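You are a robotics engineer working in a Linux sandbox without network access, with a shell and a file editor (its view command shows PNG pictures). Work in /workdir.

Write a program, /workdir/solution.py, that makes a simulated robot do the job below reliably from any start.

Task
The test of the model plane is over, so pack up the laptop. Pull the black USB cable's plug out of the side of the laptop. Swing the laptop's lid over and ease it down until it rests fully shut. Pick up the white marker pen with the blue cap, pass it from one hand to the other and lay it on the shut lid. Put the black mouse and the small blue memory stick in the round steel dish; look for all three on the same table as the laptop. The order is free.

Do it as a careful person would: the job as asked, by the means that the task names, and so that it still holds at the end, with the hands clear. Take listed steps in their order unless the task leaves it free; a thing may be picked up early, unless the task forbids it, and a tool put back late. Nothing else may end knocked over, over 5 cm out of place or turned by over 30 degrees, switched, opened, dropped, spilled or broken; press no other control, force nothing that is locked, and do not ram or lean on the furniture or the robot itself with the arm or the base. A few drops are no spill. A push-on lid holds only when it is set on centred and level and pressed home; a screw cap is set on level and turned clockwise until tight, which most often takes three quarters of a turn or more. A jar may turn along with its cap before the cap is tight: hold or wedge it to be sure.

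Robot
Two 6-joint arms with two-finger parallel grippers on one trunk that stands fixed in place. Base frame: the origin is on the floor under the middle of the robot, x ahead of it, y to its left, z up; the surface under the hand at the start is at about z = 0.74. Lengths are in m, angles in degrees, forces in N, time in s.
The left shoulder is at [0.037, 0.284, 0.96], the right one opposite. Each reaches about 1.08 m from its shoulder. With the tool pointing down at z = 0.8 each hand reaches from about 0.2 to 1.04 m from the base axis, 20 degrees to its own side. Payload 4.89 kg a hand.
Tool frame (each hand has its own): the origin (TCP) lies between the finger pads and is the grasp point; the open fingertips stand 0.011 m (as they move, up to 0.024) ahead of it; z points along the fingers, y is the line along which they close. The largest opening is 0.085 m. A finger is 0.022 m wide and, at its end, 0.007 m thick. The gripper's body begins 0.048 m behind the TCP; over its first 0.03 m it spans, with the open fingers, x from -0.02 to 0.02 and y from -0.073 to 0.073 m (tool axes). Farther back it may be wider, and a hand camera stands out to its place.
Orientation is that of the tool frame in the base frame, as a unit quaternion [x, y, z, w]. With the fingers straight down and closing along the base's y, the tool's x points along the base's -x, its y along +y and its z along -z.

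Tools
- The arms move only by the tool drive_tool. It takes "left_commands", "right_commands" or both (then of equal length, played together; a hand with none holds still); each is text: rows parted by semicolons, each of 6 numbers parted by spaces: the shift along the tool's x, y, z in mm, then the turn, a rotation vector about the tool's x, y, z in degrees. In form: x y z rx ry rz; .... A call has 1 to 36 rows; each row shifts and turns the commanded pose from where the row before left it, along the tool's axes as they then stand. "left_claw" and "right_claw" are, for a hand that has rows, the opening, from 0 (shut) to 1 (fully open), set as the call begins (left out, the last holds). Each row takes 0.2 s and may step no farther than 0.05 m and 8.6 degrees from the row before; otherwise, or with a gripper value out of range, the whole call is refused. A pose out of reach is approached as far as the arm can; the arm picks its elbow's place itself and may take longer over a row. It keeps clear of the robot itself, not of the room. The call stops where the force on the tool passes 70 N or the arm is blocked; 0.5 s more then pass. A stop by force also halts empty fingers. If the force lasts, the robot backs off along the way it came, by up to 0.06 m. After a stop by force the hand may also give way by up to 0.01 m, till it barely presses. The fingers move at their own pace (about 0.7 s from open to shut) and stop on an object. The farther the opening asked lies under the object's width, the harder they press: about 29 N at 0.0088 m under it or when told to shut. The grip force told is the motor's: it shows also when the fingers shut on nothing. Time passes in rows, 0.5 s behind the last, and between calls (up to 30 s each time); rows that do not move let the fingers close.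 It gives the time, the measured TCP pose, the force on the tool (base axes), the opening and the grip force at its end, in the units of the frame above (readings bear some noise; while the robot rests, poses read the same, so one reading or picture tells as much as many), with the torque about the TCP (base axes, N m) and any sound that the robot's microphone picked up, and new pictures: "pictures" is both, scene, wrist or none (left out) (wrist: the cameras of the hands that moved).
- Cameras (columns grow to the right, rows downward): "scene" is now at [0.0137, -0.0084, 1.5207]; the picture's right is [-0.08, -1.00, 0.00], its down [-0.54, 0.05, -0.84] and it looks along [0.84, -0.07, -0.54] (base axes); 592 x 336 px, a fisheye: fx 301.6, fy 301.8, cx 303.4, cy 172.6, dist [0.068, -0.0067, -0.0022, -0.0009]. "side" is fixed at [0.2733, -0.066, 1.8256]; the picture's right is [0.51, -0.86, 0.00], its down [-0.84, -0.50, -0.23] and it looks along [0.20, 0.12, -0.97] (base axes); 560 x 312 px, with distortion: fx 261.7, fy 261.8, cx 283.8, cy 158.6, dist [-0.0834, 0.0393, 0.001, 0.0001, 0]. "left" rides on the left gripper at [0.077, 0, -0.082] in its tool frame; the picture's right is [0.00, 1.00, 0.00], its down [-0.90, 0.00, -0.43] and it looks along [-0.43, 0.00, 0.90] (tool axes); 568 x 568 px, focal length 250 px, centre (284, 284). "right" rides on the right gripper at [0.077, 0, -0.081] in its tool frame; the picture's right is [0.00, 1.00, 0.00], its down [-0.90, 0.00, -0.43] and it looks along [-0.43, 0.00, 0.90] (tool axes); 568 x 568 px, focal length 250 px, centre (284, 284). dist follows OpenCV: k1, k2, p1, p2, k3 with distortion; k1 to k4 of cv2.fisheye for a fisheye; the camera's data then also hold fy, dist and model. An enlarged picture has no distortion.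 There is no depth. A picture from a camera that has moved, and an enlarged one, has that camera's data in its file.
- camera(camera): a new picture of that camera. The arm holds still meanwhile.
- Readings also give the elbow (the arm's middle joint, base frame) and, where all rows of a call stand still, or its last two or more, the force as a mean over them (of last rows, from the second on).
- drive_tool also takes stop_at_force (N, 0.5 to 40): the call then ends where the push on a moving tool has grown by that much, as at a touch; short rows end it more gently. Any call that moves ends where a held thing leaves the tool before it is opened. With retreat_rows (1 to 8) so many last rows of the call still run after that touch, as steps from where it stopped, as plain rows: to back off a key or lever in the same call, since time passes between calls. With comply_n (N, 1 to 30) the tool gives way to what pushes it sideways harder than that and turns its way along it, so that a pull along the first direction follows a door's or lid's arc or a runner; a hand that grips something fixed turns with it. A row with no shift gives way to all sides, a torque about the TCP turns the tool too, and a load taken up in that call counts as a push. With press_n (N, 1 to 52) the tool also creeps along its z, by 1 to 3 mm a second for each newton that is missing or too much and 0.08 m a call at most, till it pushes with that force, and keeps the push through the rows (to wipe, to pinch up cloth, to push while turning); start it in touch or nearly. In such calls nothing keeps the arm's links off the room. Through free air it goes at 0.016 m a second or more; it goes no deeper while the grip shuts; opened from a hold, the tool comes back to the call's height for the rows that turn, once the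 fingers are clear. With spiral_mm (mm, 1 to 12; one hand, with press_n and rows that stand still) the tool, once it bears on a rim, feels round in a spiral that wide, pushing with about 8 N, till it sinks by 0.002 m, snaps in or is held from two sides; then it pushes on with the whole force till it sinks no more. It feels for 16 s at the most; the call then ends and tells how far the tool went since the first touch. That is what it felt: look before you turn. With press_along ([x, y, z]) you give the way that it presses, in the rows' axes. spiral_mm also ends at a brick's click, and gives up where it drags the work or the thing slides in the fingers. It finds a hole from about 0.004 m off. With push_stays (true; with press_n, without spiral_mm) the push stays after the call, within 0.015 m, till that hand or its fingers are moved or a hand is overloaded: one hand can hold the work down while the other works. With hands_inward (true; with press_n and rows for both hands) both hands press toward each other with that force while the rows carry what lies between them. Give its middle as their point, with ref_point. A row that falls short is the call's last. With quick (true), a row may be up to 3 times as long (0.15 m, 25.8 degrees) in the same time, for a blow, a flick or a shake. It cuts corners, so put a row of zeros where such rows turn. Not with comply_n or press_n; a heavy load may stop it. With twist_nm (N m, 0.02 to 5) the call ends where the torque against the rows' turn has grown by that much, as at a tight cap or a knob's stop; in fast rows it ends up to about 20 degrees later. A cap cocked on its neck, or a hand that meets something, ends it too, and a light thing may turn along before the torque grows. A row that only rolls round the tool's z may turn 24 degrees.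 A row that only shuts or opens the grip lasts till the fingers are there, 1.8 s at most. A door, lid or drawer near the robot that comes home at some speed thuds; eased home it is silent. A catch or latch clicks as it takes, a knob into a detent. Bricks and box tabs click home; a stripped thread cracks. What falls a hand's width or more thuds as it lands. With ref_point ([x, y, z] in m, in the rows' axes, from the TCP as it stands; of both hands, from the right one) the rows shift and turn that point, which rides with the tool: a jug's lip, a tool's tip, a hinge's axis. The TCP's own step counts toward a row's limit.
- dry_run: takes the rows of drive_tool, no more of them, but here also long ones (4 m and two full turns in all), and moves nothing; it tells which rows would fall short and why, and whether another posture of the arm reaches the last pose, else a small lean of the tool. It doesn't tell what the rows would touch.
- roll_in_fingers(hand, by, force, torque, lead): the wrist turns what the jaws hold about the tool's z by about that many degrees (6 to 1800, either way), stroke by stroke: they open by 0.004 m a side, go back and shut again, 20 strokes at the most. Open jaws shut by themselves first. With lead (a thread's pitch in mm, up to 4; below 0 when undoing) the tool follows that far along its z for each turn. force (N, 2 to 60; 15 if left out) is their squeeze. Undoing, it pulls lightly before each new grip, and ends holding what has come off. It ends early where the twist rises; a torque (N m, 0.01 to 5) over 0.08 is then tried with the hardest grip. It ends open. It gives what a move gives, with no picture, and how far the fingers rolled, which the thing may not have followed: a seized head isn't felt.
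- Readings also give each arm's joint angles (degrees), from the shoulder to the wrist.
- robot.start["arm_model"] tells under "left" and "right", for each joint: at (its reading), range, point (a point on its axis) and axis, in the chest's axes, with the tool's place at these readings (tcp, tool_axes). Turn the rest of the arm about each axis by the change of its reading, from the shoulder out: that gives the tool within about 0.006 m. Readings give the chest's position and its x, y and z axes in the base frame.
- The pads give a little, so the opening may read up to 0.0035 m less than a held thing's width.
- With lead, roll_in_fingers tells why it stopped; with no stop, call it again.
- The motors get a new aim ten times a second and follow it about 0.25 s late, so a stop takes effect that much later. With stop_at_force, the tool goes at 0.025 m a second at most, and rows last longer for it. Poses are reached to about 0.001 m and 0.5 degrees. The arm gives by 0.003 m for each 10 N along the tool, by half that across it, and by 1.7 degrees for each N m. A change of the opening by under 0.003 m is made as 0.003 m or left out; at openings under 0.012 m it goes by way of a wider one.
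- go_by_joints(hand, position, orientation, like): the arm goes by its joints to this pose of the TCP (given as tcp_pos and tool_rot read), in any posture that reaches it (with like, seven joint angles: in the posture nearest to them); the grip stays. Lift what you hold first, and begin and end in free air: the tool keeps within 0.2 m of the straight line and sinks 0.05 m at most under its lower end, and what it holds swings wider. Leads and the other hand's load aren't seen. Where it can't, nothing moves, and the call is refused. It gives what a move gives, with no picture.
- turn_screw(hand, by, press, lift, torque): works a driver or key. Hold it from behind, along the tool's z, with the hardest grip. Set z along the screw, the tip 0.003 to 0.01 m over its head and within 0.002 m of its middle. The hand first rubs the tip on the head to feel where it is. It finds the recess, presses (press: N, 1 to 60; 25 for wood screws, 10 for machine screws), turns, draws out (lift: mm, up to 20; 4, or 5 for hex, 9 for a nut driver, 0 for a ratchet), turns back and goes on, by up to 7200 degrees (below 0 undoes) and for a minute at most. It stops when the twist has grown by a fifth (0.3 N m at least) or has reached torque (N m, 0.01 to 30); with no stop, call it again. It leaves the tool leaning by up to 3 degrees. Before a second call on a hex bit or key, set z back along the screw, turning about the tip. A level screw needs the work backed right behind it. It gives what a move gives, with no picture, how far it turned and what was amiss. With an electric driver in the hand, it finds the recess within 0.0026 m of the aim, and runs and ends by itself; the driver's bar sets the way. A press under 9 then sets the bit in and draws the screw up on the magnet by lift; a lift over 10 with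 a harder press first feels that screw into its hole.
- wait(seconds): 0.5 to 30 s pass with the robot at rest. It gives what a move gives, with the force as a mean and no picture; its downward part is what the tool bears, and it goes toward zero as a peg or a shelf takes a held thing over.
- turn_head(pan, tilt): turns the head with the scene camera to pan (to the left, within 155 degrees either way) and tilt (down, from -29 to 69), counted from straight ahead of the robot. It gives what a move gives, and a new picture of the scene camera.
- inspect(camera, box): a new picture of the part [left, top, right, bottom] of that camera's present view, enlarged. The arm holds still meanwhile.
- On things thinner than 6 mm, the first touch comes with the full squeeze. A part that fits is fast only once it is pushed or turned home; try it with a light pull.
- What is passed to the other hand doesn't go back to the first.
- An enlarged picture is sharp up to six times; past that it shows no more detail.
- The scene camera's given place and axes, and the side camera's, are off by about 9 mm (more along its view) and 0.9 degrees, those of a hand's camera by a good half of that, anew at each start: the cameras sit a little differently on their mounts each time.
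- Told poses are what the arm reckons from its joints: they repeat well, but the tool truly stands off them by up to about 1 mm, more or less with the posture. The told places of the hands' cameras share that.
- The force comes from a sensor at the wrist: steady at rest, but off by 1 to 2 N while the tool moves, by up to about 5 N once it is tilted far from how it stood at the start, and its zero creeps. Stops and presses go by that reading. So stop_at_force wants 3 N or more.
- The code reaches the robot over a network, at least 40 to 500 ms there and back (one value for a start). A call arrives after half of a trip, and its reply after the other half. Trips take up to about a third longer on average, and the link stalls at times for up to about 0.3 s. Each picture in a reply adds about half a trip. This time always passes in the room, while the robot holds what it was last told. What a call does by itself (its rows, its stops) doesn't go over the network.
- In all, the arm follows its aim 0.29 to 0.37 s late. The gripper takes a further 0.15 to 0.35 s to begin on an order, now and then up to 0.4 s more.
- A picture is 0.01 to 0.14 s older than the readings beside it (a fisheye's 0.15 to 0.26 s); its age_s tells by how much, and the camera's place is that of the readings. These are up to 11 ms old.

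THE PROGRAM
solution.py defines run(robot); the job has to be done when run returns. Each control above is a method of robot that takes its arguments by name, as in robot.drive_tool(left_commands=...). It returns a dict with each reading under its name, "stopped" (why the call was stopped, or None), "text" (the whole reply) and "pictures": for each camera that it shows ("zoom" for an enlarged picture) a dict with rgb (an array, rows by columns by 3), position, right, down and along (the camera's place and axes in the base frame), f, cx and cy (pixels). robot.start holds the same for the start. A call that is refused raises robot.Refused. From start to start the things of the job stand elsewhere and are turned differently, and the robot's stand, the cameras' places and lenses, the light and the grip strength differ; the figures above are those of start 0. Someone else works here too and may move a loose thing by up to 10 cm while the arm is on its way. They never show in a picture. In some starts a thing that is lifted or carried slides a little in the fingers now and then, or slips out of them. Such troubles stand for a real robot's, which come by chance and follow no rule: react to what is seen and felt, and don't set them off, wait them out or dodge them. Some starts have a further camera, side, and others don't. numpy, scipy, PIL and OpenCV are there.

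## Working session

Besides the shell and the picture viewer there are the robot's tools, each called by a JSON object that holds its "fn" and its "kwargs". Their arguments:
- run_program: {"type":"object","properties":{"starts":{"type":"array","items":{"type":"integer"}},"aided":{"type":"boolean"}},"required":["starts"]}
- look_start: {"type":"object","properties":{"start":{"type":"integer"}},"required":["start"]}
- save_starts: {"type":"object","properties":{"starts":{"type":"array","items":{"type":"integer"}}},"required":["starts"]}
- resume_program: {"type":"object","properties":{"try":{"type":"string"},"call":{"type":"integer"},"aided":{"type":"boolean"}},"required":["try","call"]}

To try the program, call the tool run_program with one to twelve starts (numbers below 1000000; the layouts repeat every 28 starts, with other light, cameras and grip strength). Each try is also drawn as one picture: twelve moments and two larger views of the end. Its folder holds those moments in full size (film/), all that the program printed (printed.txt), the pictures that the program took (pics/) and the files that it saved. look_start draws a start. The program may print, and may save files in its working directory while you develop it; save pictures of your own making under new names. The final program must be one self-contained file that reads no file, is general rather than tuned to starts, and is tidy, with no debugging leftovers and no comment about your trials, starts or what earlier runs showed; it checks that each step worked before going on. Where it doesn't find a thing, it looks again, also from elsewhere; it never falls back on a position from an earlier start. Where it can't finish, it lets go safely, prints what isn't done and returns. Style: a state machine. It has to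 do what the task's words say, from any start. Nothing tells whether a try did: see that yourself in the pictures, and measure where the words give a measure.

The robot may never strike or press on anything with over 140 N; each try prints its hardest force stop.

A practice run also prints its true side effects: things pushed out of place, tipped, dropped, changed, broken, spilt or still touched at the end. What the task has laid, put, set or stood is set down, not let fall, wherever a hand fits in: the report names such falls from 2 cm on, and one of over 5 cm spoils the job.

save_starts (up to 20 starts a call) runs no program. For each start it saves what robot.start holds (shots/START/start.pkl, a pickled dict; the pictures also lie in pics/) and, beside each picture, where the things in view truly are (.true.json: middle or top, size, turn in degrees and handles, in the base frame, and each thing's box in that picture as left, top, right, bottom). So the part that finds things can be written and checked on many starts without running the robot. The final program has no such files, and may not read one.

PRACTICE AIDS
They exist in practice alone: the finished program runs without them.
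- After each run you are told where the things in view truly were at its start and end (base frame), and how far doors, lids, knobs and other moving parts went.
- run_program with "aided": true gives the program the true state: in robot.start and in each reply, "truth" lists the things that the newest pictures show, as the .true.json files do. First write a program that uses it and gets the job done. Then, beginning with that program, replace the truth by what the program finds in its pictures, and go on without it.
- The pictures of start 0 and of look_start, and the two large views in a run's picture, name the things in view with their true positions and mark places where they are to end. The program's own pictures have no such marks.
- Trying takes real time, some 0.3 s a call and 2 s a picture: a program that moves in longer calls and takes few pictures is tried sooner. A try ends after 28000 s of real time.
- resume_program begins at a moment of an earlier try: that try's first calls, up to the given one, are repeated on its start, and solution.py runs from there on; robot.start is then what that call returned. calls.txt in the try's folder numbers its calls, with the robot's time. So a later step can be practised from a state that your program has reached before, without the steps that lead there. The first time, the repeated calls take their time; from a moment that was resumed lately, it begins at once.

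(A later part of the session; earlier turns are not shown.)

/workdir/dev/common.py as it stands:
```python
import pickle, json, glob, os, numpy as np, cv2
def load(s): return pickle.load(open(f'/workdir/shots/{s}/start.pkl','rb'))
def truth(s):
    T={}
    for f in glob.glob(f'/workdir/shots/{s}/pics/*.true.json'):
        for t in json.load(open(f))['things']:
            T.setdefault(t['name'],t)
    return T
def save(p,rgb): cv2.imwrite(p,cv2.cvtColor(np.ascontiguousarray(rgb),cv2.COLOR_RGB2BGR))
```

```bash
cd /workdir/runs/004_start10; ls . pics | head -30; sed -n 3,200p printed.txt | cut -c1-200 | grep -v "^right_\|^chest\|^head" | head -75; head -5 calls.txt | cut -c1-200
```

```text
.:
calls.txt
film
film.png
pics
printed.txt
shots.pkl
solution.py

pics:
000_left.json
000_left.png
000_right.json
000_right.png
000_scene.json
000_scene.png
000_side.json
000_side.png
001_left.json
001_left.png
002_right.json
002_right.png
005_left.json
005_left.png
009_scene.json
009_scene.png
011_scene.json
011_scene.png
013_scene.json
013_scene.png
taken
right t 1.9 at [ 0.4999 -0.3495  1.0996] err [-0.1  0.5 -0.4] 0.16 F [1.1, -0.4, 0.3] w 0.0853 0.0 []
left t 4.0 at [0.6707 0.0843 1.0575] err [-0.5 -0.1 -0.5] 0.28 F [-0.4, 0.0, 0.0] w 0.0 21.8 []
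t: 4.0
left_tcp_pos: [0.6707, 0.0843, 1.0575]
left_tool_rot: [-0.059, 0.998, 0.001, 0.001]
left_ft_force: [-0.4, 0.0, 0.0]
left_ft_torque: [-0.01, -0.07, 0.01]
left_gripper_width: 0.0
left_grip_force: 21.8
left_joint angles: [17.7, 27.2, 0.0, 68.5, 95.6, 90.1, 24.5]
left_elbow: [0.2429, 0.354, 1.3378]
left joints allow a turn about the tool's z of: [200.0, -150.0]
left t 5.8 at [0.6689 0.0842 0.9527] err [0.7 0.2 0.9] 0.48 F [-0.5, 0.3, 0.9] w 0.0 21.8 []
left t 7.7 at [0.6107 0.0766 0.9725] err [-0.7 -0.5 -0.7] 0.43 F [1.1, 1.2, -0.4] w 0.0 22.1 []
   lid 100 98.9 [0.456, 0.057, 0.747]
left t 10.0 at [0.5443 0.0689 0.9752] err [0.1 0.1 0.3] 0.38 F [2.2, 0.1, -0.7] w 0.0 18.7 []
   lid 80 80.2 [0.456, 0.057, 0.747]
left t 12.4 at [0.4801 0.0618 0.9533] err [-0.3  0.8 -0.1] 0.28 F [1.3, 0.8, 0.1] w 0.0 19.2 []
   lid 60 60.1 [0.456, 0.057, 0.747]
left t 14.3 at [0.4395 0.056  0.9236] err [-0.1  0.   0.2] 0.62 F [1.2, 0.6, 0.8] w 0.0 21.9 []
   lid 45 45.2 [0.456, 0.057, 0.747]
left t 16.2 at [0.4077 0.0515 0.8834] err [-0.1 -0.6 -0.4] 0.42 F [0.0, 0.0, 1.0] w 0.0 18.8 []
   lid 30 30.1 [0.456, 0.057, 0.747]
left t 17.9 at [0.3929 0.0503 0.854 ] err [0.2 0.1 0.6] 0.35 F [0.4, -0.6, 1.1] w 0.0 19.3 []
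   lid 20 20.4 [0.456, 0.057, 0.747]
left t 19.3 at [0.3862 0.049  0.8332] err [-0.1 -0.4 -0.8] 0.50 F [-0.5, 0.6, 0.7] w 0.0 19.1 []
   lid 14 14.0 [0.456, 0.057, 0.747]
left t 20.6 at [0.3827 0.0498 0.8215] err [-0.5  0.8  0.7] 0.35 F [-0.3, 0.7, 1.2] w 0.0 19.0 []
   lid 10 10.4 [0.456, 0.057, 0.747]
left t 21.7 at [0.3788 0.0482 0.8109] err [ 0.7 -0.2  0.2] 0.47 F [-0.3, 0.7, 0.6] w 0.0 22.2 []
   lid 7 7.2 [0.456, 0.057, 0.747]
left t 22.9 at [0.3733 0.0473 0.8005] err [-0.3 -0.6 -0.1] 0.42 F [0.0, 0.2, 0.8] w 0.0 19.6 []
   lid 4 4.0 [0.456, 0.057, 0.747]
left t 24.0 at [0.3708 0.0482 0.7934] err [-0.1  0.7 -0.4] 0.43 F [-0.4, -0.1, 0.4] w 0.0 21.0 []
   lid 2 2.1 [0.456, 0.057, 0.747]
STOP stopped in row 7 (left hand): the force on the tool changed by as much as was asked; the commanded pose now lies on the row's line, as far along as the tool got
left t 26.2 at [0.3712 0.048  0.7862] err [ 0.4 -0.2 12.8] 0.00 F [-0.2, -0.4, 0.6] w 0.0 18.8 []
t: 26.2
left_tcp_pos: [0.3712, 0.048, 0.7862]
left_tool_rot: [-0.059, 0.998, -0.001, 0.003]
left_ft_force: [-0.2, -0.4, 0.6]
left_ft_torque: [0.02, -0.06, 0.01]
left_gripper_width: 0.0
left_grip_force: 18.8
left_joint angles: [34.1, 21.0, 0.0, 126.1, 147.4, 90.1, 40.9]
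left_elbow: [0.1819, 0.3291, 1.3569]
left joints allow a turn about the tool's z of: [210.0, -130.0]
stopped in row 7 (left hand): the force on the tool changed by as much as was asked; the commanded pose now lies on the row's line, as far along as the tool got
   lid {'name': 'laptop lid', 'centre': [0.456, 0.057, 0.76], 'handles': [[0.347, 0.043, 0.76]], 'moves': 'turns', 'axis': [-0.13, 0.99, 0.0], 'pivot': [0.562, 0.071, 0.758], 'now': -0.0, 'shut_open':
left t 28.3 at [0.3707 0.0476 0.993 ] err [-0.1 -0.6 -0.4] 0.11 F [-0.1, -0.1, -0.7] w 0.0853 0.1 []
   lid {'name': 'laptop lid', 'centre': [0.456, 0.057, 0.76], 'handles': [[0.347, 0.043, 0.76]], 'moves': 'turns', 'axis': [-0.13, 0.99, 0.0], 'pivot': [0.562, 0.071, 0.758], 'now': -0.0, 'shut_open':
left t 30.9 at [0.4999 0.331  1.0003] err [-0.1  1.   0.3] 0.62 F [-0.5, 0.3, 0.1] w 0.0853 0.1 []
[-5.9, -4.7, 0.0, 115.7, 110.4, 90.1, -5.5]
left t 34.4 at [0.5002 0.329  1.0002] err [ 0.2 -1.   0.2] 0.41 F [-0.5, 0.5, -0.4] w 0.0853 0.0 []
[-5.6, -5.0, 0.0, 116.1, 111.3, 90.2, 84.2]
left t 37.7 at [0.4998 0.4001 0.9995] err [-0.2  0.1 -0.5] 0.54 F [-0.5, -0.1, 0.1] w 0.0853 0.1 []
[-15.4, -6.5, 0.0, 117.6, 111.3, 89.5, 154.8]
left t 39.3 at [0.599  0.4497 0.9805] err [-1.  -0.3  0.5] 0.45 F [-0.2, 0.1, 0.1] w 0.0853 0.1 []
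[-13.8, 19.3, 0.0, 88.8, 89.4, 98.2, 157.8]
left t 42.6 at [0.5    0.3006 0.9997] err [ 0.   0.6 -0.3] 0.38 F [-0.8, 0.5, -0.9] w 0.0853 0.0 []
[6.2, -0.8, 0.0, 113.1, 110.8, 105.0, 96.0]
left t 46.1 at [0.4994 0.4507 1.0999] err [-0.6  0.7 -0.1] 0.49 F [-0.1, 0.5, -0.4] w 0.0853 0.0 []
right t 48.5 at [ 0.5445 -0.104   0.9474] err [-1.5  0.  -0.6] 0.26 F [0.6, -0.6, 0.3] w 0.0853 0.1 []
[19.8, 15.7, 0.0, 101.6, 117.1, 90.2, 19.7]
right t 52.0 at [ 0.547  -0.1042  0.9477] err [ 1.  -0.2 -0.3] 0.23 F [-0.1, -0.4, 0.2] w 0.0853 0.1 []
[19.6, 15.9, 0.0, 101.3, 117.1, 89.9, -70.3]
right t 53.5 at [ 0.5461 -0.1037  0.8284] err [0.1 0.3 0.4] 0.23 F [-0.3, -0.7, 0.3] w 0.0853 0.0 []
[19.7, 25.5, 0.0, 108.6, 134.0, 89.9, -70.1]
right t 59.7 at [ 0.5461 -0.3043  0.9963] err [ 0.1 -0.3 -1.7] 0.51 F [0.0, 0.3, -0.3] w 0.0853 0.0 []
[-2.3, 2.1, 0.0, 109.9, 112.5, 89.8, 87.7]
right t 63.2 at [ 0.9081 -0.1146  0.96  ] err [-0.9  1.4 -1. ] 0.42 F [-0.2, 0.3, 1.0] w 0.0853 0.2 []
[11.8, 58.3, 0.0, 31.9, 99.8, 92.0, 11.3]
right t 64.9 at [ 0.8591 -0.116   0.8406] err [ 0.1  0.  -0.4] 0.32 F [-0.1, 1.3, 0.2] w 0.0853 0.1 []
[13.7, 50.2, 0.0, 75.8, 155.4, 96.7, 12.2]
1 0.1 s camera
2 0.3 s camera
3 1.9 s drive_tool
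4 4.0 s drive_tool
5 4.2 s camera
```

View /workdir/runs/004_start10/film.png

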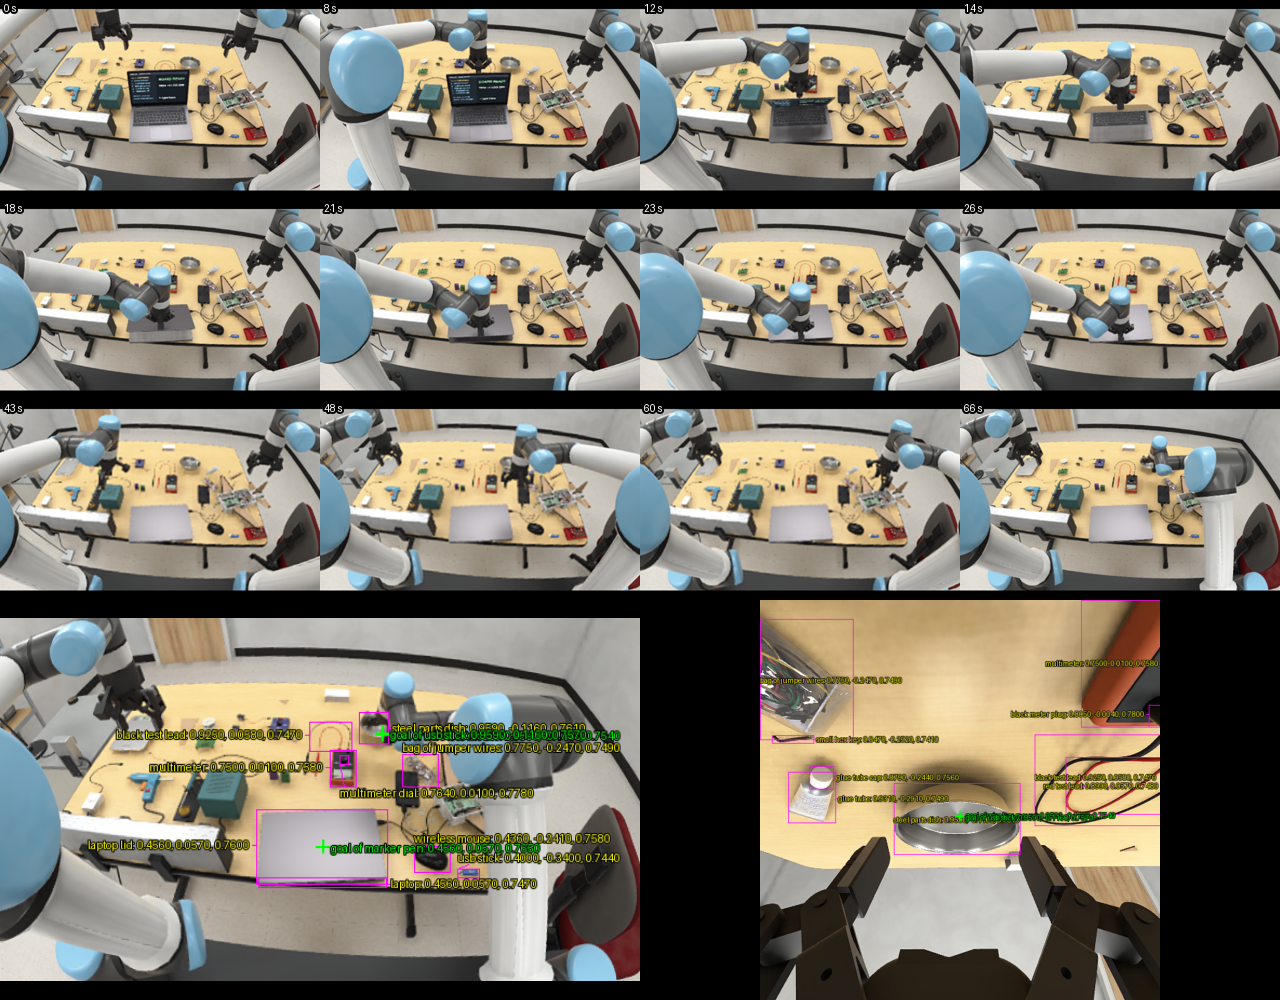

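```bash
cd /workdir/dev; python3 -c "
from common import *
S=pickle.load(open('../runs/004_start10/shots.pkl','rb'))
S=[s for s in S if s['cam']!='scene' and s['tag']!='a']
print([s['tag'] for s in S])
ims=[s['rgb'] for s in S][:12]
save('v/e1.png',np.vstack([np.hstack(ims[i:i+4]) for i in range(0,12,4)]))
"
```

```text
['closedfingers', 'closed', 'rail', 'rail', 'rail', 'rail', 'rail', 'plug', 'plug', 'plug', 'plug', 'plug', 'plug', 'zoom']
```

View /workdir/dev/v/e1.png

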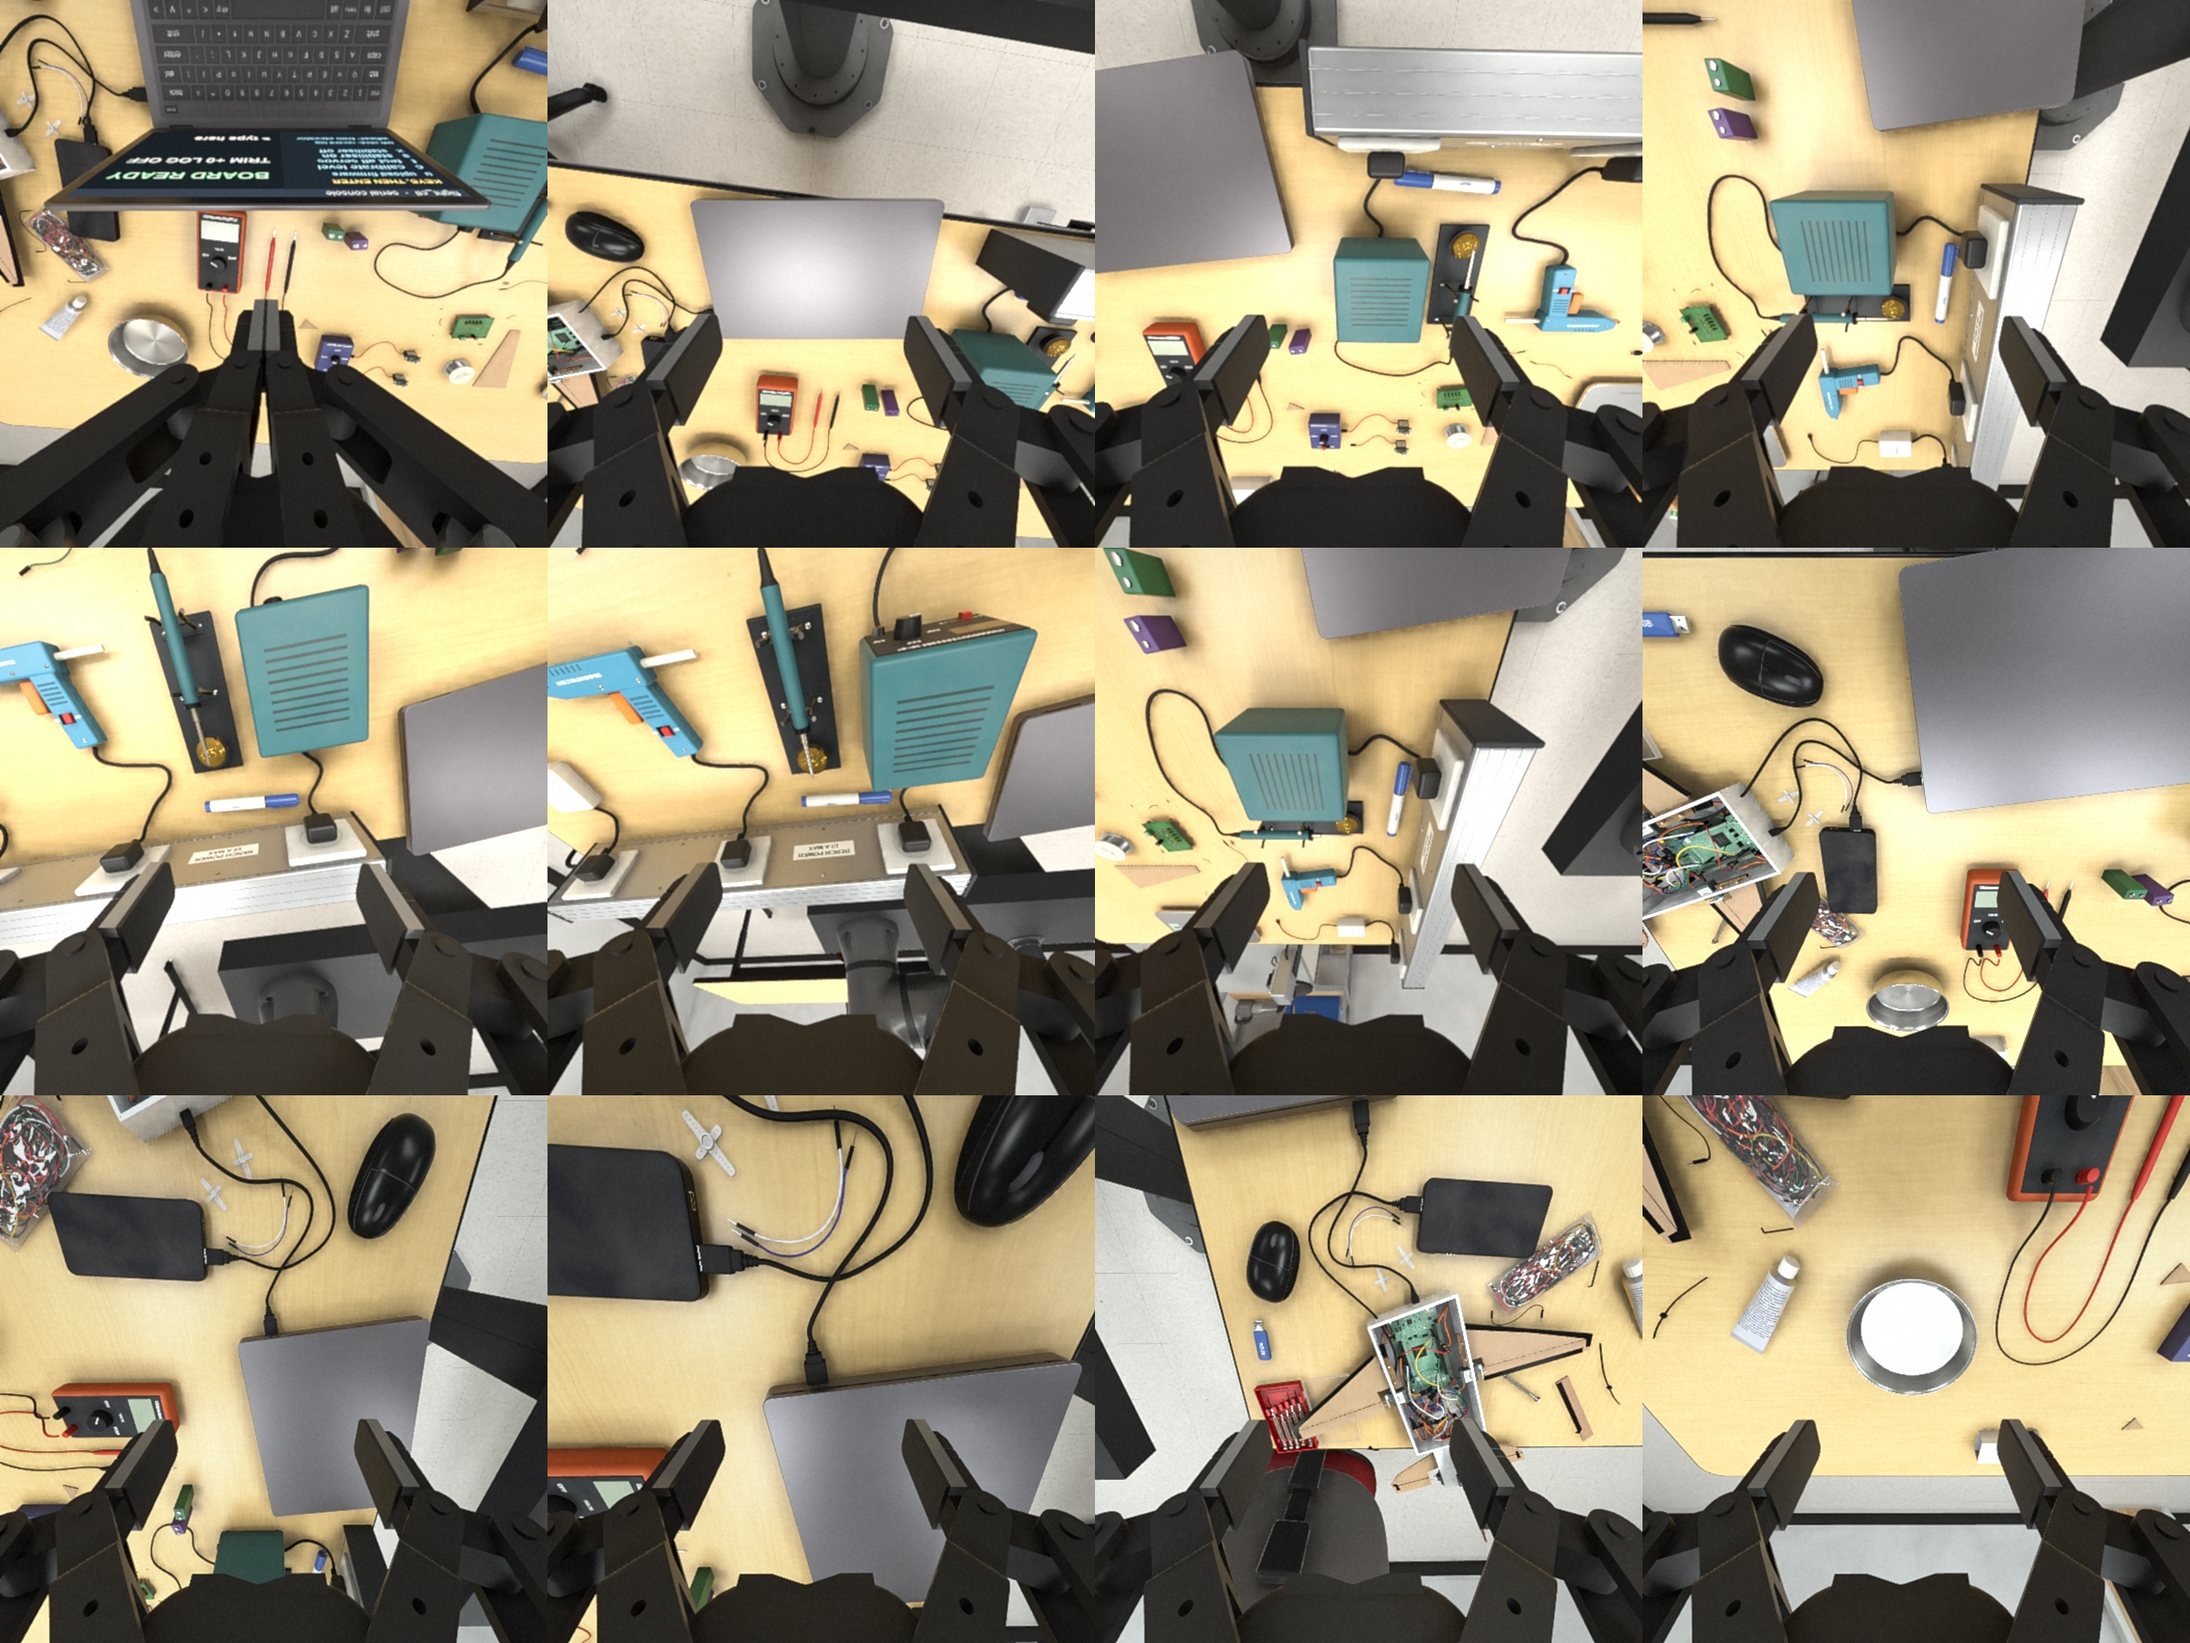

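```bash
cd /workdir/dev; cat > cal0.py <<'E'
from common import *
from scipy.spatial.transform import Rotation as Rot
from scipy.optimize import least_squares
import time
TABLE=0.74
class View:
    def __init__(s,pic,fix=np.zeros(6)):
        s.rgb=pic['rgb']; s.f=pic['f']; s.c=np.array([pic['cx'],pic['cy']])-0.5
        s.R0=np.array([pic['right'],pic['down'],pic['along']]).T; s.p0=np.array(pic['position']); s.correct(fix)
    def correct(s,fix):
        s.R=s.R0@Rot.from_rotvec(fix[3:]).as_matrix(); s.p=s.p0+s.R0@fix[:3]
    def project(s,P):
        q=(np.asarray(P)-s.p)@s.R; return s.f*q[...,:2]/np.maximum(q[...,2:],1e-4)+s.c
    def rays(s,uv):
        uv=np.asarray(uv,float); d=np.concatenate([(uv-s.c)/s.f,np.ones(uv.shape[:-1]+(1,))],-1)@s.R.T
        return d/np.linalg.norm(d,axis=-1,keepdims=True)
    def at(s,uv,z):
        d=s.rays(uv); return s.p+d*((z-s.p[2])/d[...,2:])
def hand_mask():
    m=np.full((568,568),255,np.uint8)
    cv2.fillPoly(m,[np.array([(0,420),(90,395),(140,315),(205,315),(205,390),(165,450),(180,490),(200,465),(370,465),(390,490),(405,450),(365,390),(365,315),(430,315),(480,395),(568,420),(568,568),(0,568)])],0)
    return m
def feats(v):
    g=cv2.cvtColor(v.rgb,cv2.COLOR_RGB2GRAY); g=cv2.resize(g,None,fx=2,fy=2,interpolation=cv2.INTER_CUBIC)
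    k,d=cv2.SIFT_create(3000,contrastThreshold=0.02,enable_precise_upscale=True).detectAndCompute(g,cv2.resize(hand_mask(),None,fx=2,fy=2))
    d=np.sqrt(d/d.sum(1,keepdims=True))
    return (np.array([q.pt for q in k])+0.5)/2-0.5,d
def meet(pa,da,pb,db):
    n=np.cross(da,db); s=np.linalg.norm(n,axis=1); w=pb-pa
    ta=(np.cross(w,db)*n).sum(1)/s**2; tb=(np.cross(w,da)*n).sum(1)/s**2
    return (pa+da*ta[:,None]+pb+db*tb[:,None])/2,(n@w)/s,ta,tb,s
def calibrate(vs):
    F=[feats(v) for v in vs]; pairs=[]
    for i in range(len(vs)):
        for j in range(i):
            sim=F[i][1]@F[j][1].T; o=np.argsort(-sim,1)[:,:2]; r=np.arange(len(o))
            d=np.sqrt(np.maximum(2-2*sim[r[:,None],o],0)); ok=(d[:,0]<0.8*d[:,1])&(sim.argmax(0)[o[:,0]]==r)
            a,b=F[i][0][ok],F[j][0][o[ok,0]]
            P,gap,ta,tb,s=meet(vs[i].p,vs[i].rays(a),vs[j].p,vs[j].rays(b))
            ok=(abs(gap)<0.025)&(s>0.1)&(P[:,2]>0.68)&(P[:,2]<1.0)&(ta>0)&(tb>0)
            if ok.sum(): pairs.append((i,j,a[ok],b[ok]))
    def res(x):
        for v in vs: v.correct(x)
        out=[]
        for i,j,a,b in pairs:
            P,gap,ta,tb,s=meet(vs[i].p,vs[i].rays(a),vs[j].p,vs[j].rays(b))
            out.append(gap/np.hypot(ta,tb)*250)
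        return np.concatenate(out+[x[:3]/0.005*0.3,x[3:]/0.01*0.3])
    x=np.zeros(6)
    for sc in (2,0.4): sol=least_squares(res,x,loss='cauchy',f_scale=sc,x_scale=0.005); x=sol.x
    r=res(x); cov=np.linalg.inv(sol.jac.T@sol.jac)*0.1
    Z=np.concatenate([meet(vs[i].p,vs[i].rays(a),vs[j].p,vs[j].rays(b))[0][:,2] for i,j,a,b in pairs])
    print(len(r),'med',np.median(abs(r)).round(2),np.round(x[:3]*1000,1),np.round(np.degrees(x[3:]),2),'sd',np.round(np.sqrt(np.diag(cov))[:3]*1000,2),'z10',np.percentile(Z,[5,10,20]).round(4),[len(p[2]) for p in pairs])
    return x
if __name__=='__main__':
    S=pickle.load(open('../runs/004_start10/shots.pkl','rb'))
    for h in ('left','right'):
        ss=[s for s in S if s['cam']==h and s['tag'] in('rail','plug','closed')]
        t=time.time(); x=calibrate([View(s) for s in ss]); print(time.time()-t); np.save(f'fix10_{h}.npy',x)
        for sub in ([0,1,2],[1,2,3],[0,1,3],[1,2,4],[2,3,4,5]): calibrate([View(ss[i]) for i in sub])
E
python3 cal0.py
```

```text
432 med 0.36 [3.6 3.3 6.7] [ 0.05  0.2  -0.54] sd [0.27 0.52 0.62] z10 [0.7354 0.7405 0.7459] [16, 3, 55, 2, 23, 37, 11, 17, 85, 5, 29, 104, 28, 11]
2.070854902267456
80 med 0.29 [ 3.3 -8.7 -1.7] [ 0.27  0.36 -0.63] sd [0.68 2.87 5.83] z10 [0.663  0.6666 0.6757] [16, 3, 55]
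121 med 0.33 [3.  4.8 1.5] [ 0.09  0.24 -0.5 ] sd [0.68 2.57 5.56] z10 [0.7378 0.7407 0.7471] [55, 23, 37]
47 med 0.32 [3.9 5.4 1.5] [-0.13  0.23 -0.58] sd [0.86 2.9  5.6 ] z10 [0.7467 0.7484 0.7513] [16, 2, 23]
89 med 0.31 [2.6 3.7 6.8] [ 0.15  0.39 -0.8 ] sd [0.72 1.54 2.45] z10 [0.7356 0.7395 0.7458] [55, 11, 17]
288 med 0.35 [3.6 5.2 5.6] [ 0.26  0.25 -0.37] sd [0.61 1.04 0.75] z10 [0.7346 0.7414 0.747 ] [37, 17, 85, 104, 28, 11]
336 med 0.35 [ 3.6 -1.5  3.7] [-0.16  0.04  0.28] sd [0.19 0.79 1.34] z10 [0.7306 0.7369 0.74  ] [72, 24, 37, 72, 57, 23, 2, 3, 18, 4, 18]
2.26222562789917
139 med 0.33 [ 3.1 -0.8 -0.4] [-0.22  0.17  0.03] sd [0.87 2.39 4.8 ] z10 [0.7331 0.7392 0.7408] [72, 24, 37]
123 med 0.29 [4.2 0.6 0.3] [-0.1   0.07  0.04] sd [0.38 2.31 4.79] z10 [0.7322 0.7376 0.7429] [37, 57, 23]
207 med 0.31 [ 3.3 -0.7 -0.2] [-0.4   0.04  0.45] sd [0.31 2.33 4.78] z10 [0.7367 0.7415 0.744 ] [72, 72, 57]
46 med 0.24 [-1.8  1.6  0.7] [-0.08  0.13 -0.19] sd [5.2  4.15 5.05] z10 [0.7261 0.7275 0.7389] [37, 3]
65 med 0.21 [ 3.2 -0.6  2.8] [-0.09  0.28  0.13] sd [0.57 2.49 1.97] z10 [0.7323 0.7347 0.7413] [23, 18, 18]
```

```bash
cd /workdir/dev; cat > t1.py <<'E'
from cal0 import *
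S=pickle.load(open('../runs/004_start10/shots.pkl','rb'))
V=[View(s,np.load('fix10_left.npy')) for s in S if s['tag']=='rail']
def box(v,im,lo,hi,col,k):
    import itertools
    C=np.array(list(itertools.product(*zip(lo,hi))))
    for a in range(8):
        for b in range(a):
            if bin(a^b).count('1')==1:
                pts=v.project(np.linspace(C[a],C[b],20)); cv2.polylines(im,[np.int32(((pts+0.5)*k-0.5)*16)],False,col,1,cv2.LINE_AA,4)
import sys
ims=[]
for v,(x,y) in zip([V[0],V[1],V[2],V[4]],[(190,30),(230,150),(130,140),(230,130)]):
    k=3; im=cv2.resize(v.rgb,None,fx=k,fy=k,interpolation=cv2.INTER_CUBIC)
    box(v,im,(0.404,0.33,0.798),(0.443,0.37,0.838),(255,0,0),k)
    box(v,im,(0.525,0.295,0.74),(0.645,0.405,0.832),(255,0,0),k)
    c=np.array([0.45,0.434,0.749]); d=np.array([np.cos(np.radians(-94)),np.sin(np.radians(-94)),0])*0.0675
    cv2.polylines(im,[np.int32((v.project([c-d,c+d])+0.5)*k)],False,(255,0,0),1)
    for gx in range(0,568,20):
        cv2.line(im,(gx*k,y*k),(gx*k,y*k+8),(0,0,255)); cv2.putText(im,str(gx),(gx*k-10,y*k+20),0,0.4,(0,0,255))
        cv2.line(im,(x*k,gx*k),(x*k+8,gx*k),(0,0,255)); cv2.putText(im,str(gx),(x*k+10,gx*k+4),0,0.4,(0,0,255))
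    ims.append(im[y*k:(y+240)*k,x*k:(x+300)*k])
save('v/e2.png',np.vstack([np.hstack(ims[:2]),np.hstack(ims[2:])]))
E
python3 t1.py
```

```text
(no output)
```

View /workdir/dev/v/e2.png

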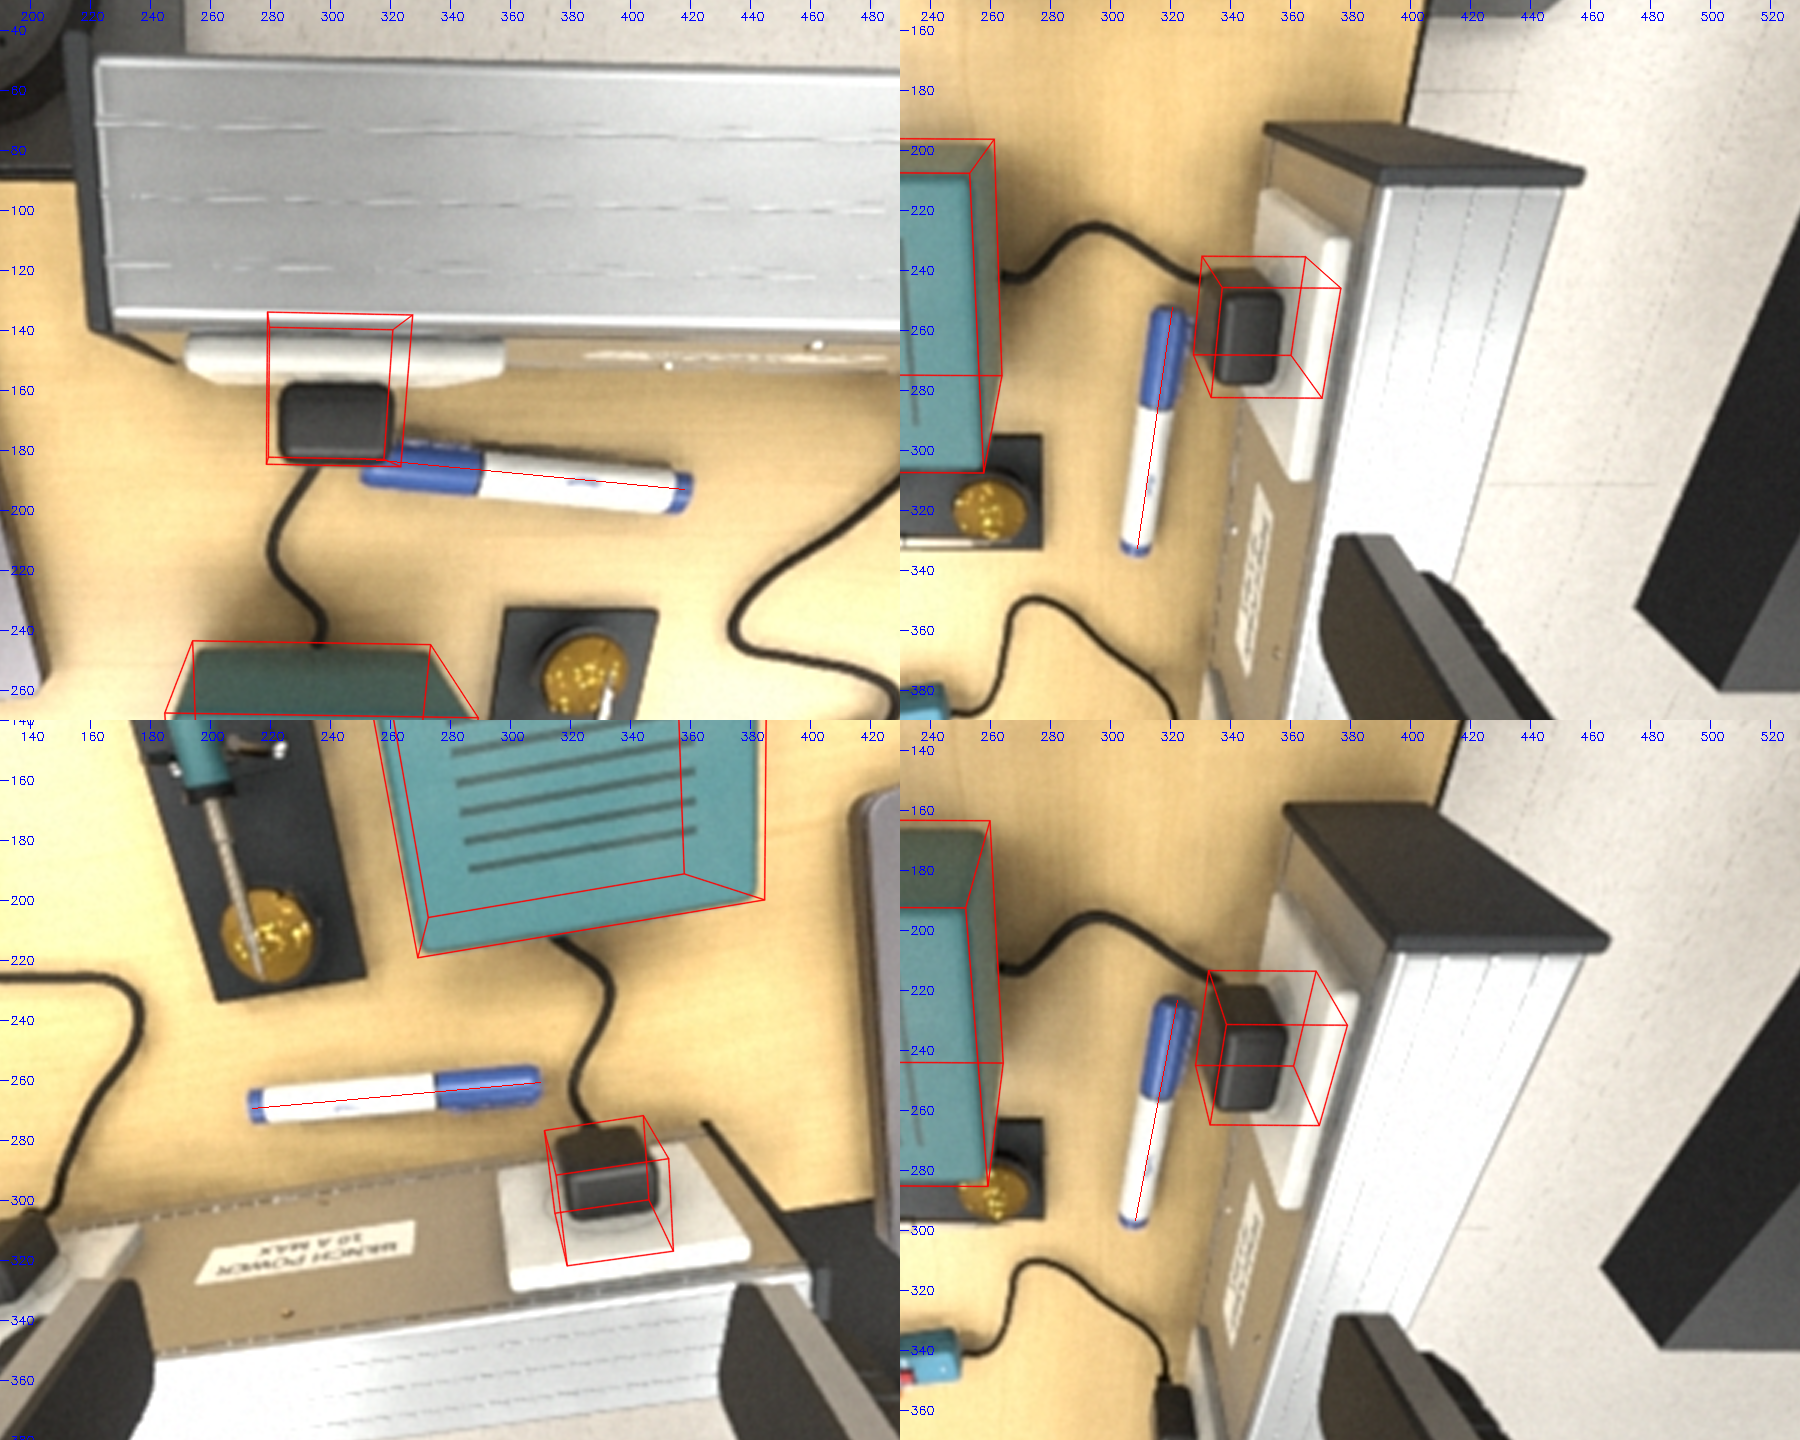

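```bash
cd /workdir/dev; cat > t2.py <<'E'
from cal0 import *
S=pickle.load(open('../runs/004_start10/shots.pkl','rb'))
V=[View(s,np.load('fix10_left.npy')) for s in S if s['tag']=='rail']
def tri(obs,V=V):
    A=np.zeros((3,3)); b=np.zeros(3)
    for i,uv in obs.items():
        d=V[i].rays(uv); M=np.eye(3)-np.outer(d,d); A+=M; b+=M@V[i].p
    P=np.linalg.solve(A,b); return P.round(4),[np.round(V[i].project(P)-uv,1).tolist() for i,uv in obs.items()]
if __name__=='__main__':
  print('cap top front',tri({0:(220,140),1:(388,208),4:(391,203),2:(407,324)}))
  print('cap top back',tri({0:(212,40),1:(458,207),4:(466,203)}))
  print('cap bot front',tri({0:(248,151),1:(351,192),4:(358,159),2:(364,274)}))
  print('plate top a',tri({0:(253,152),2:(380,313),1:(372,229),4:(373,221)}))
  print('plate top b',tri({0:(358,152),2:(299,324),1:(360,310),4:(358,292)}))
  print('plug top a',tri({0:(283,183),2:(345,290),1:(337,247),4:(338,233)}))
  print('plug top b',tri({0:(321,183),2:(317,295),1:(334,278),4:(335,260)}))
  print('plate iron',V[0].at([358,232],0.745),V[0].at([409,232],0.745))
  print('iron tip',tri({0:(393,250),2:(217,226),1:(258,331)}))
  print('iron collar',tri({2:(201,163),0:(383,298),3:(263,190)}))
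  for z in (0.8,0.82,0.84): print('glue plug',V[0].at([[515,162],[515,190],[560,190]],z).round(3).tolist())
E
python3 t2.py; python3 -c "
from common import *
seen={}
for s in range(28):
    T=truth(s); off=np.array(T['usb stick']['centre'])-[0.4,-0.29,0.744]
    for n in T:
        if 'key' in n or n in seen or 'size' not in T[n] or 'centre' not in T[n]: continue
        seen[n]=1; print(n,(np.array(T[n]['centre'])-off).round(3),T[n]['size'],T[n]['yaw'],T[n].get('foot_top_z'))
print('marker rel to table')
for s in range(28):
    T=truth(s); off=np.array(T['usb stick']['centre'])-[0.4,-0.29,0.744]
    print(s,(np.array(T['marker pen']['centre'])-off)[:2].round(3),T['marker pen']['yaw'],end='; ')
"
```

```text
cap top front (array([0.4132, 0.2883, 0.8732]), [[-0.8, 1.3], [0.4, -0.6], [2.6, 1.4], [-0.9, -1.7]])
cap top back (array([0.3573, 0.2881, 0.8704]), [[-0.2, -0.5], [-0.5, 0.0], [0.2, 0.1]])
cap bot front (array([0.4109, 0.2905, 0.7422]), [[-1.5, -1.4], [0.0, 0.8], [-0.2, 1.0], [0.0, -1.1]])
plate top a (array([0.4189, 0.3092, 0.8589]), [[-1.7, 0.1], [-0.8, -0.4], [-0.7, 0.6], [1.2, 0.3]])
plate top b (array([0.417 , 0.392 , 0.8575]), [[-0.2, -0.6], [-0.1, 0.5], [0.1, -0.2], [-0.9, 0.1]])
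plug top a (array([0.4409, 0.3348, 0.8343]), [[0.7, -1.4], [2.2, -3.4], [0.8, 1.9], [1.1, 0.6]])
plug top b (array([0.4405, 0.3672, 0.8362]), [[-1.0, -1.1], [0.5, -2.9], [1.5, 0.9], [0.3, 1.4]])
plate iron [0.50599114 0.43566197 0.745     ] [0.50486224 0.50401533 0.745     ]
iron tip (array([0.5224, 0.4681, 0.7899]), [[0.0, 4.6], [-0.5, -2.8], [6.0, -0.6]])
iron collar (array([0.5835, 0.469 , 0.7873]), [[-0.7, 1.5], [0.6, 0.4], [1.5, -1.5]])
glue plug [[0.42, 0.566, 0.8], [0.447, 0.577, 0.8], [0.446, 0.624, 0.8]]
glue plug [[0.421, 0.549, 0.82], [0.445, 0.559, 0.82], [0.445, 0.603, 0.82]]
glue plug [[0.422, 0.532, 0.84], [0.444, 0.542, 0.84], [0.443, 0.582, 0.84]]
large data plug [ 0.53  -0.073  0.748] [0.016, 0.008, 0.043] -6.0 [0.744, 0.752]
marker pen [0.47  0.3   0.749] [0.135, 0.02, 0.018] -180.0 [0.74, 0.758]
laptop [0.48  0.104 0.747] [0.32, 0.22, 0.015] 84.0 [0.74, 0.755]
wireless mouse [ 0.436 -0.191  0.758] [0.092, 0.057, 0.035] 69.0 [0.74, 0.775]
usb stick [ 0.4   -0.29   0.744] [0.058, 0.018, 0.009] 90.0 [0.74, 0.749]
steel parts dish [ 0.91  -0.065  0.761] [0.15, 0.146, 0.042] 90.0 [0.74, 0.782]
small data plug [ 0.612 -0.229  0.754] [0.01, 0.006, 0.027] -159.0 [0.751, 0.757]
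cross servo horn [ 0.57  -0.208  0.742] [0.033, 0.019, 0.004] 112.0 [0.74, 0.744]
servo power plug [ 0.602 -0.128  0.748] [0.016, 0.008, 0.043] -93.0 [0.744, 0.752]
soldering station plug [0.422 0.4   0.818] [0.036, 0.04, 0.043] 90.0 [0.798, 0.838]
soldering station [0.585 0.4   0.786] [0.11, 0.12, 0.092] 90.0 [0.74, 0.832]
model plane [ 0.659 -0.397  0.807] [0.331, 0.446, 0.134] 111.0 [0.74, 0.874]
power bank [ 0.684 -0.143  0.748] [0.073, 0.143, 0.016] 87.0 [0.74, 0.756]
purple nine volt battery [0.7   0.275 0.764] [0.026, 0.017, 0.048] 100.0 [0.74, 0.788]
green nine volt battery [0.69  0.235 0.764] [0.026, 0.017, 0.048] 90.0 [0.74, 0.788]
large flat screwdriver [ 0.778 -0.358  0.743] [0.122, 0.011, 0.009] 146.0 [0.738, 0.749]
marker rel to table
0 [0.47 0.3 ] -180.0; 1 [0.404 0.308] -161.0; 2 [0.47 0.3 ] -180.0; 3 [0.412 0.323] 7.0; 4 [0.496 0.309] -173.0; 5 [0.47 0.3 ] -180.0; 6 [0.468 0.288] -178.0; 7 [0.47 0.3 ] -180.0; 8 [0.56  0.307] -10.0; 9 [0.483 0.31 ] 178.0; 10 [0.45  0.484] -94.0; 11 [0.438 0.31 ] -13.0; 12 [0.491 0.31 ] -174.0; 13 [0.47 0.3 ] -180.0; 14 [0.47 0.3 ] -180.0; 15 [0.47 0.3 ] -180.0; 16 [0.424 0.302] 176.0; 17 [0.47 0.3 ] -180.0; 18 [0.425 0.316] 4.0; 19 [0.47 0.3 ] -180.0; 20 [0.548 0.301] 8.0; 21 [0.47 0.3 ] -180.0; 22 [0.47 0.3 ] -180.0; 23 [0.427 0.308] 169.0; 24 [0.407 0.312] 15.0; 25 [0.481 0.491] -90.0; 26 [0.452 0.483] -74.0; 27 [0.496 0.303] -11.0; 
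```

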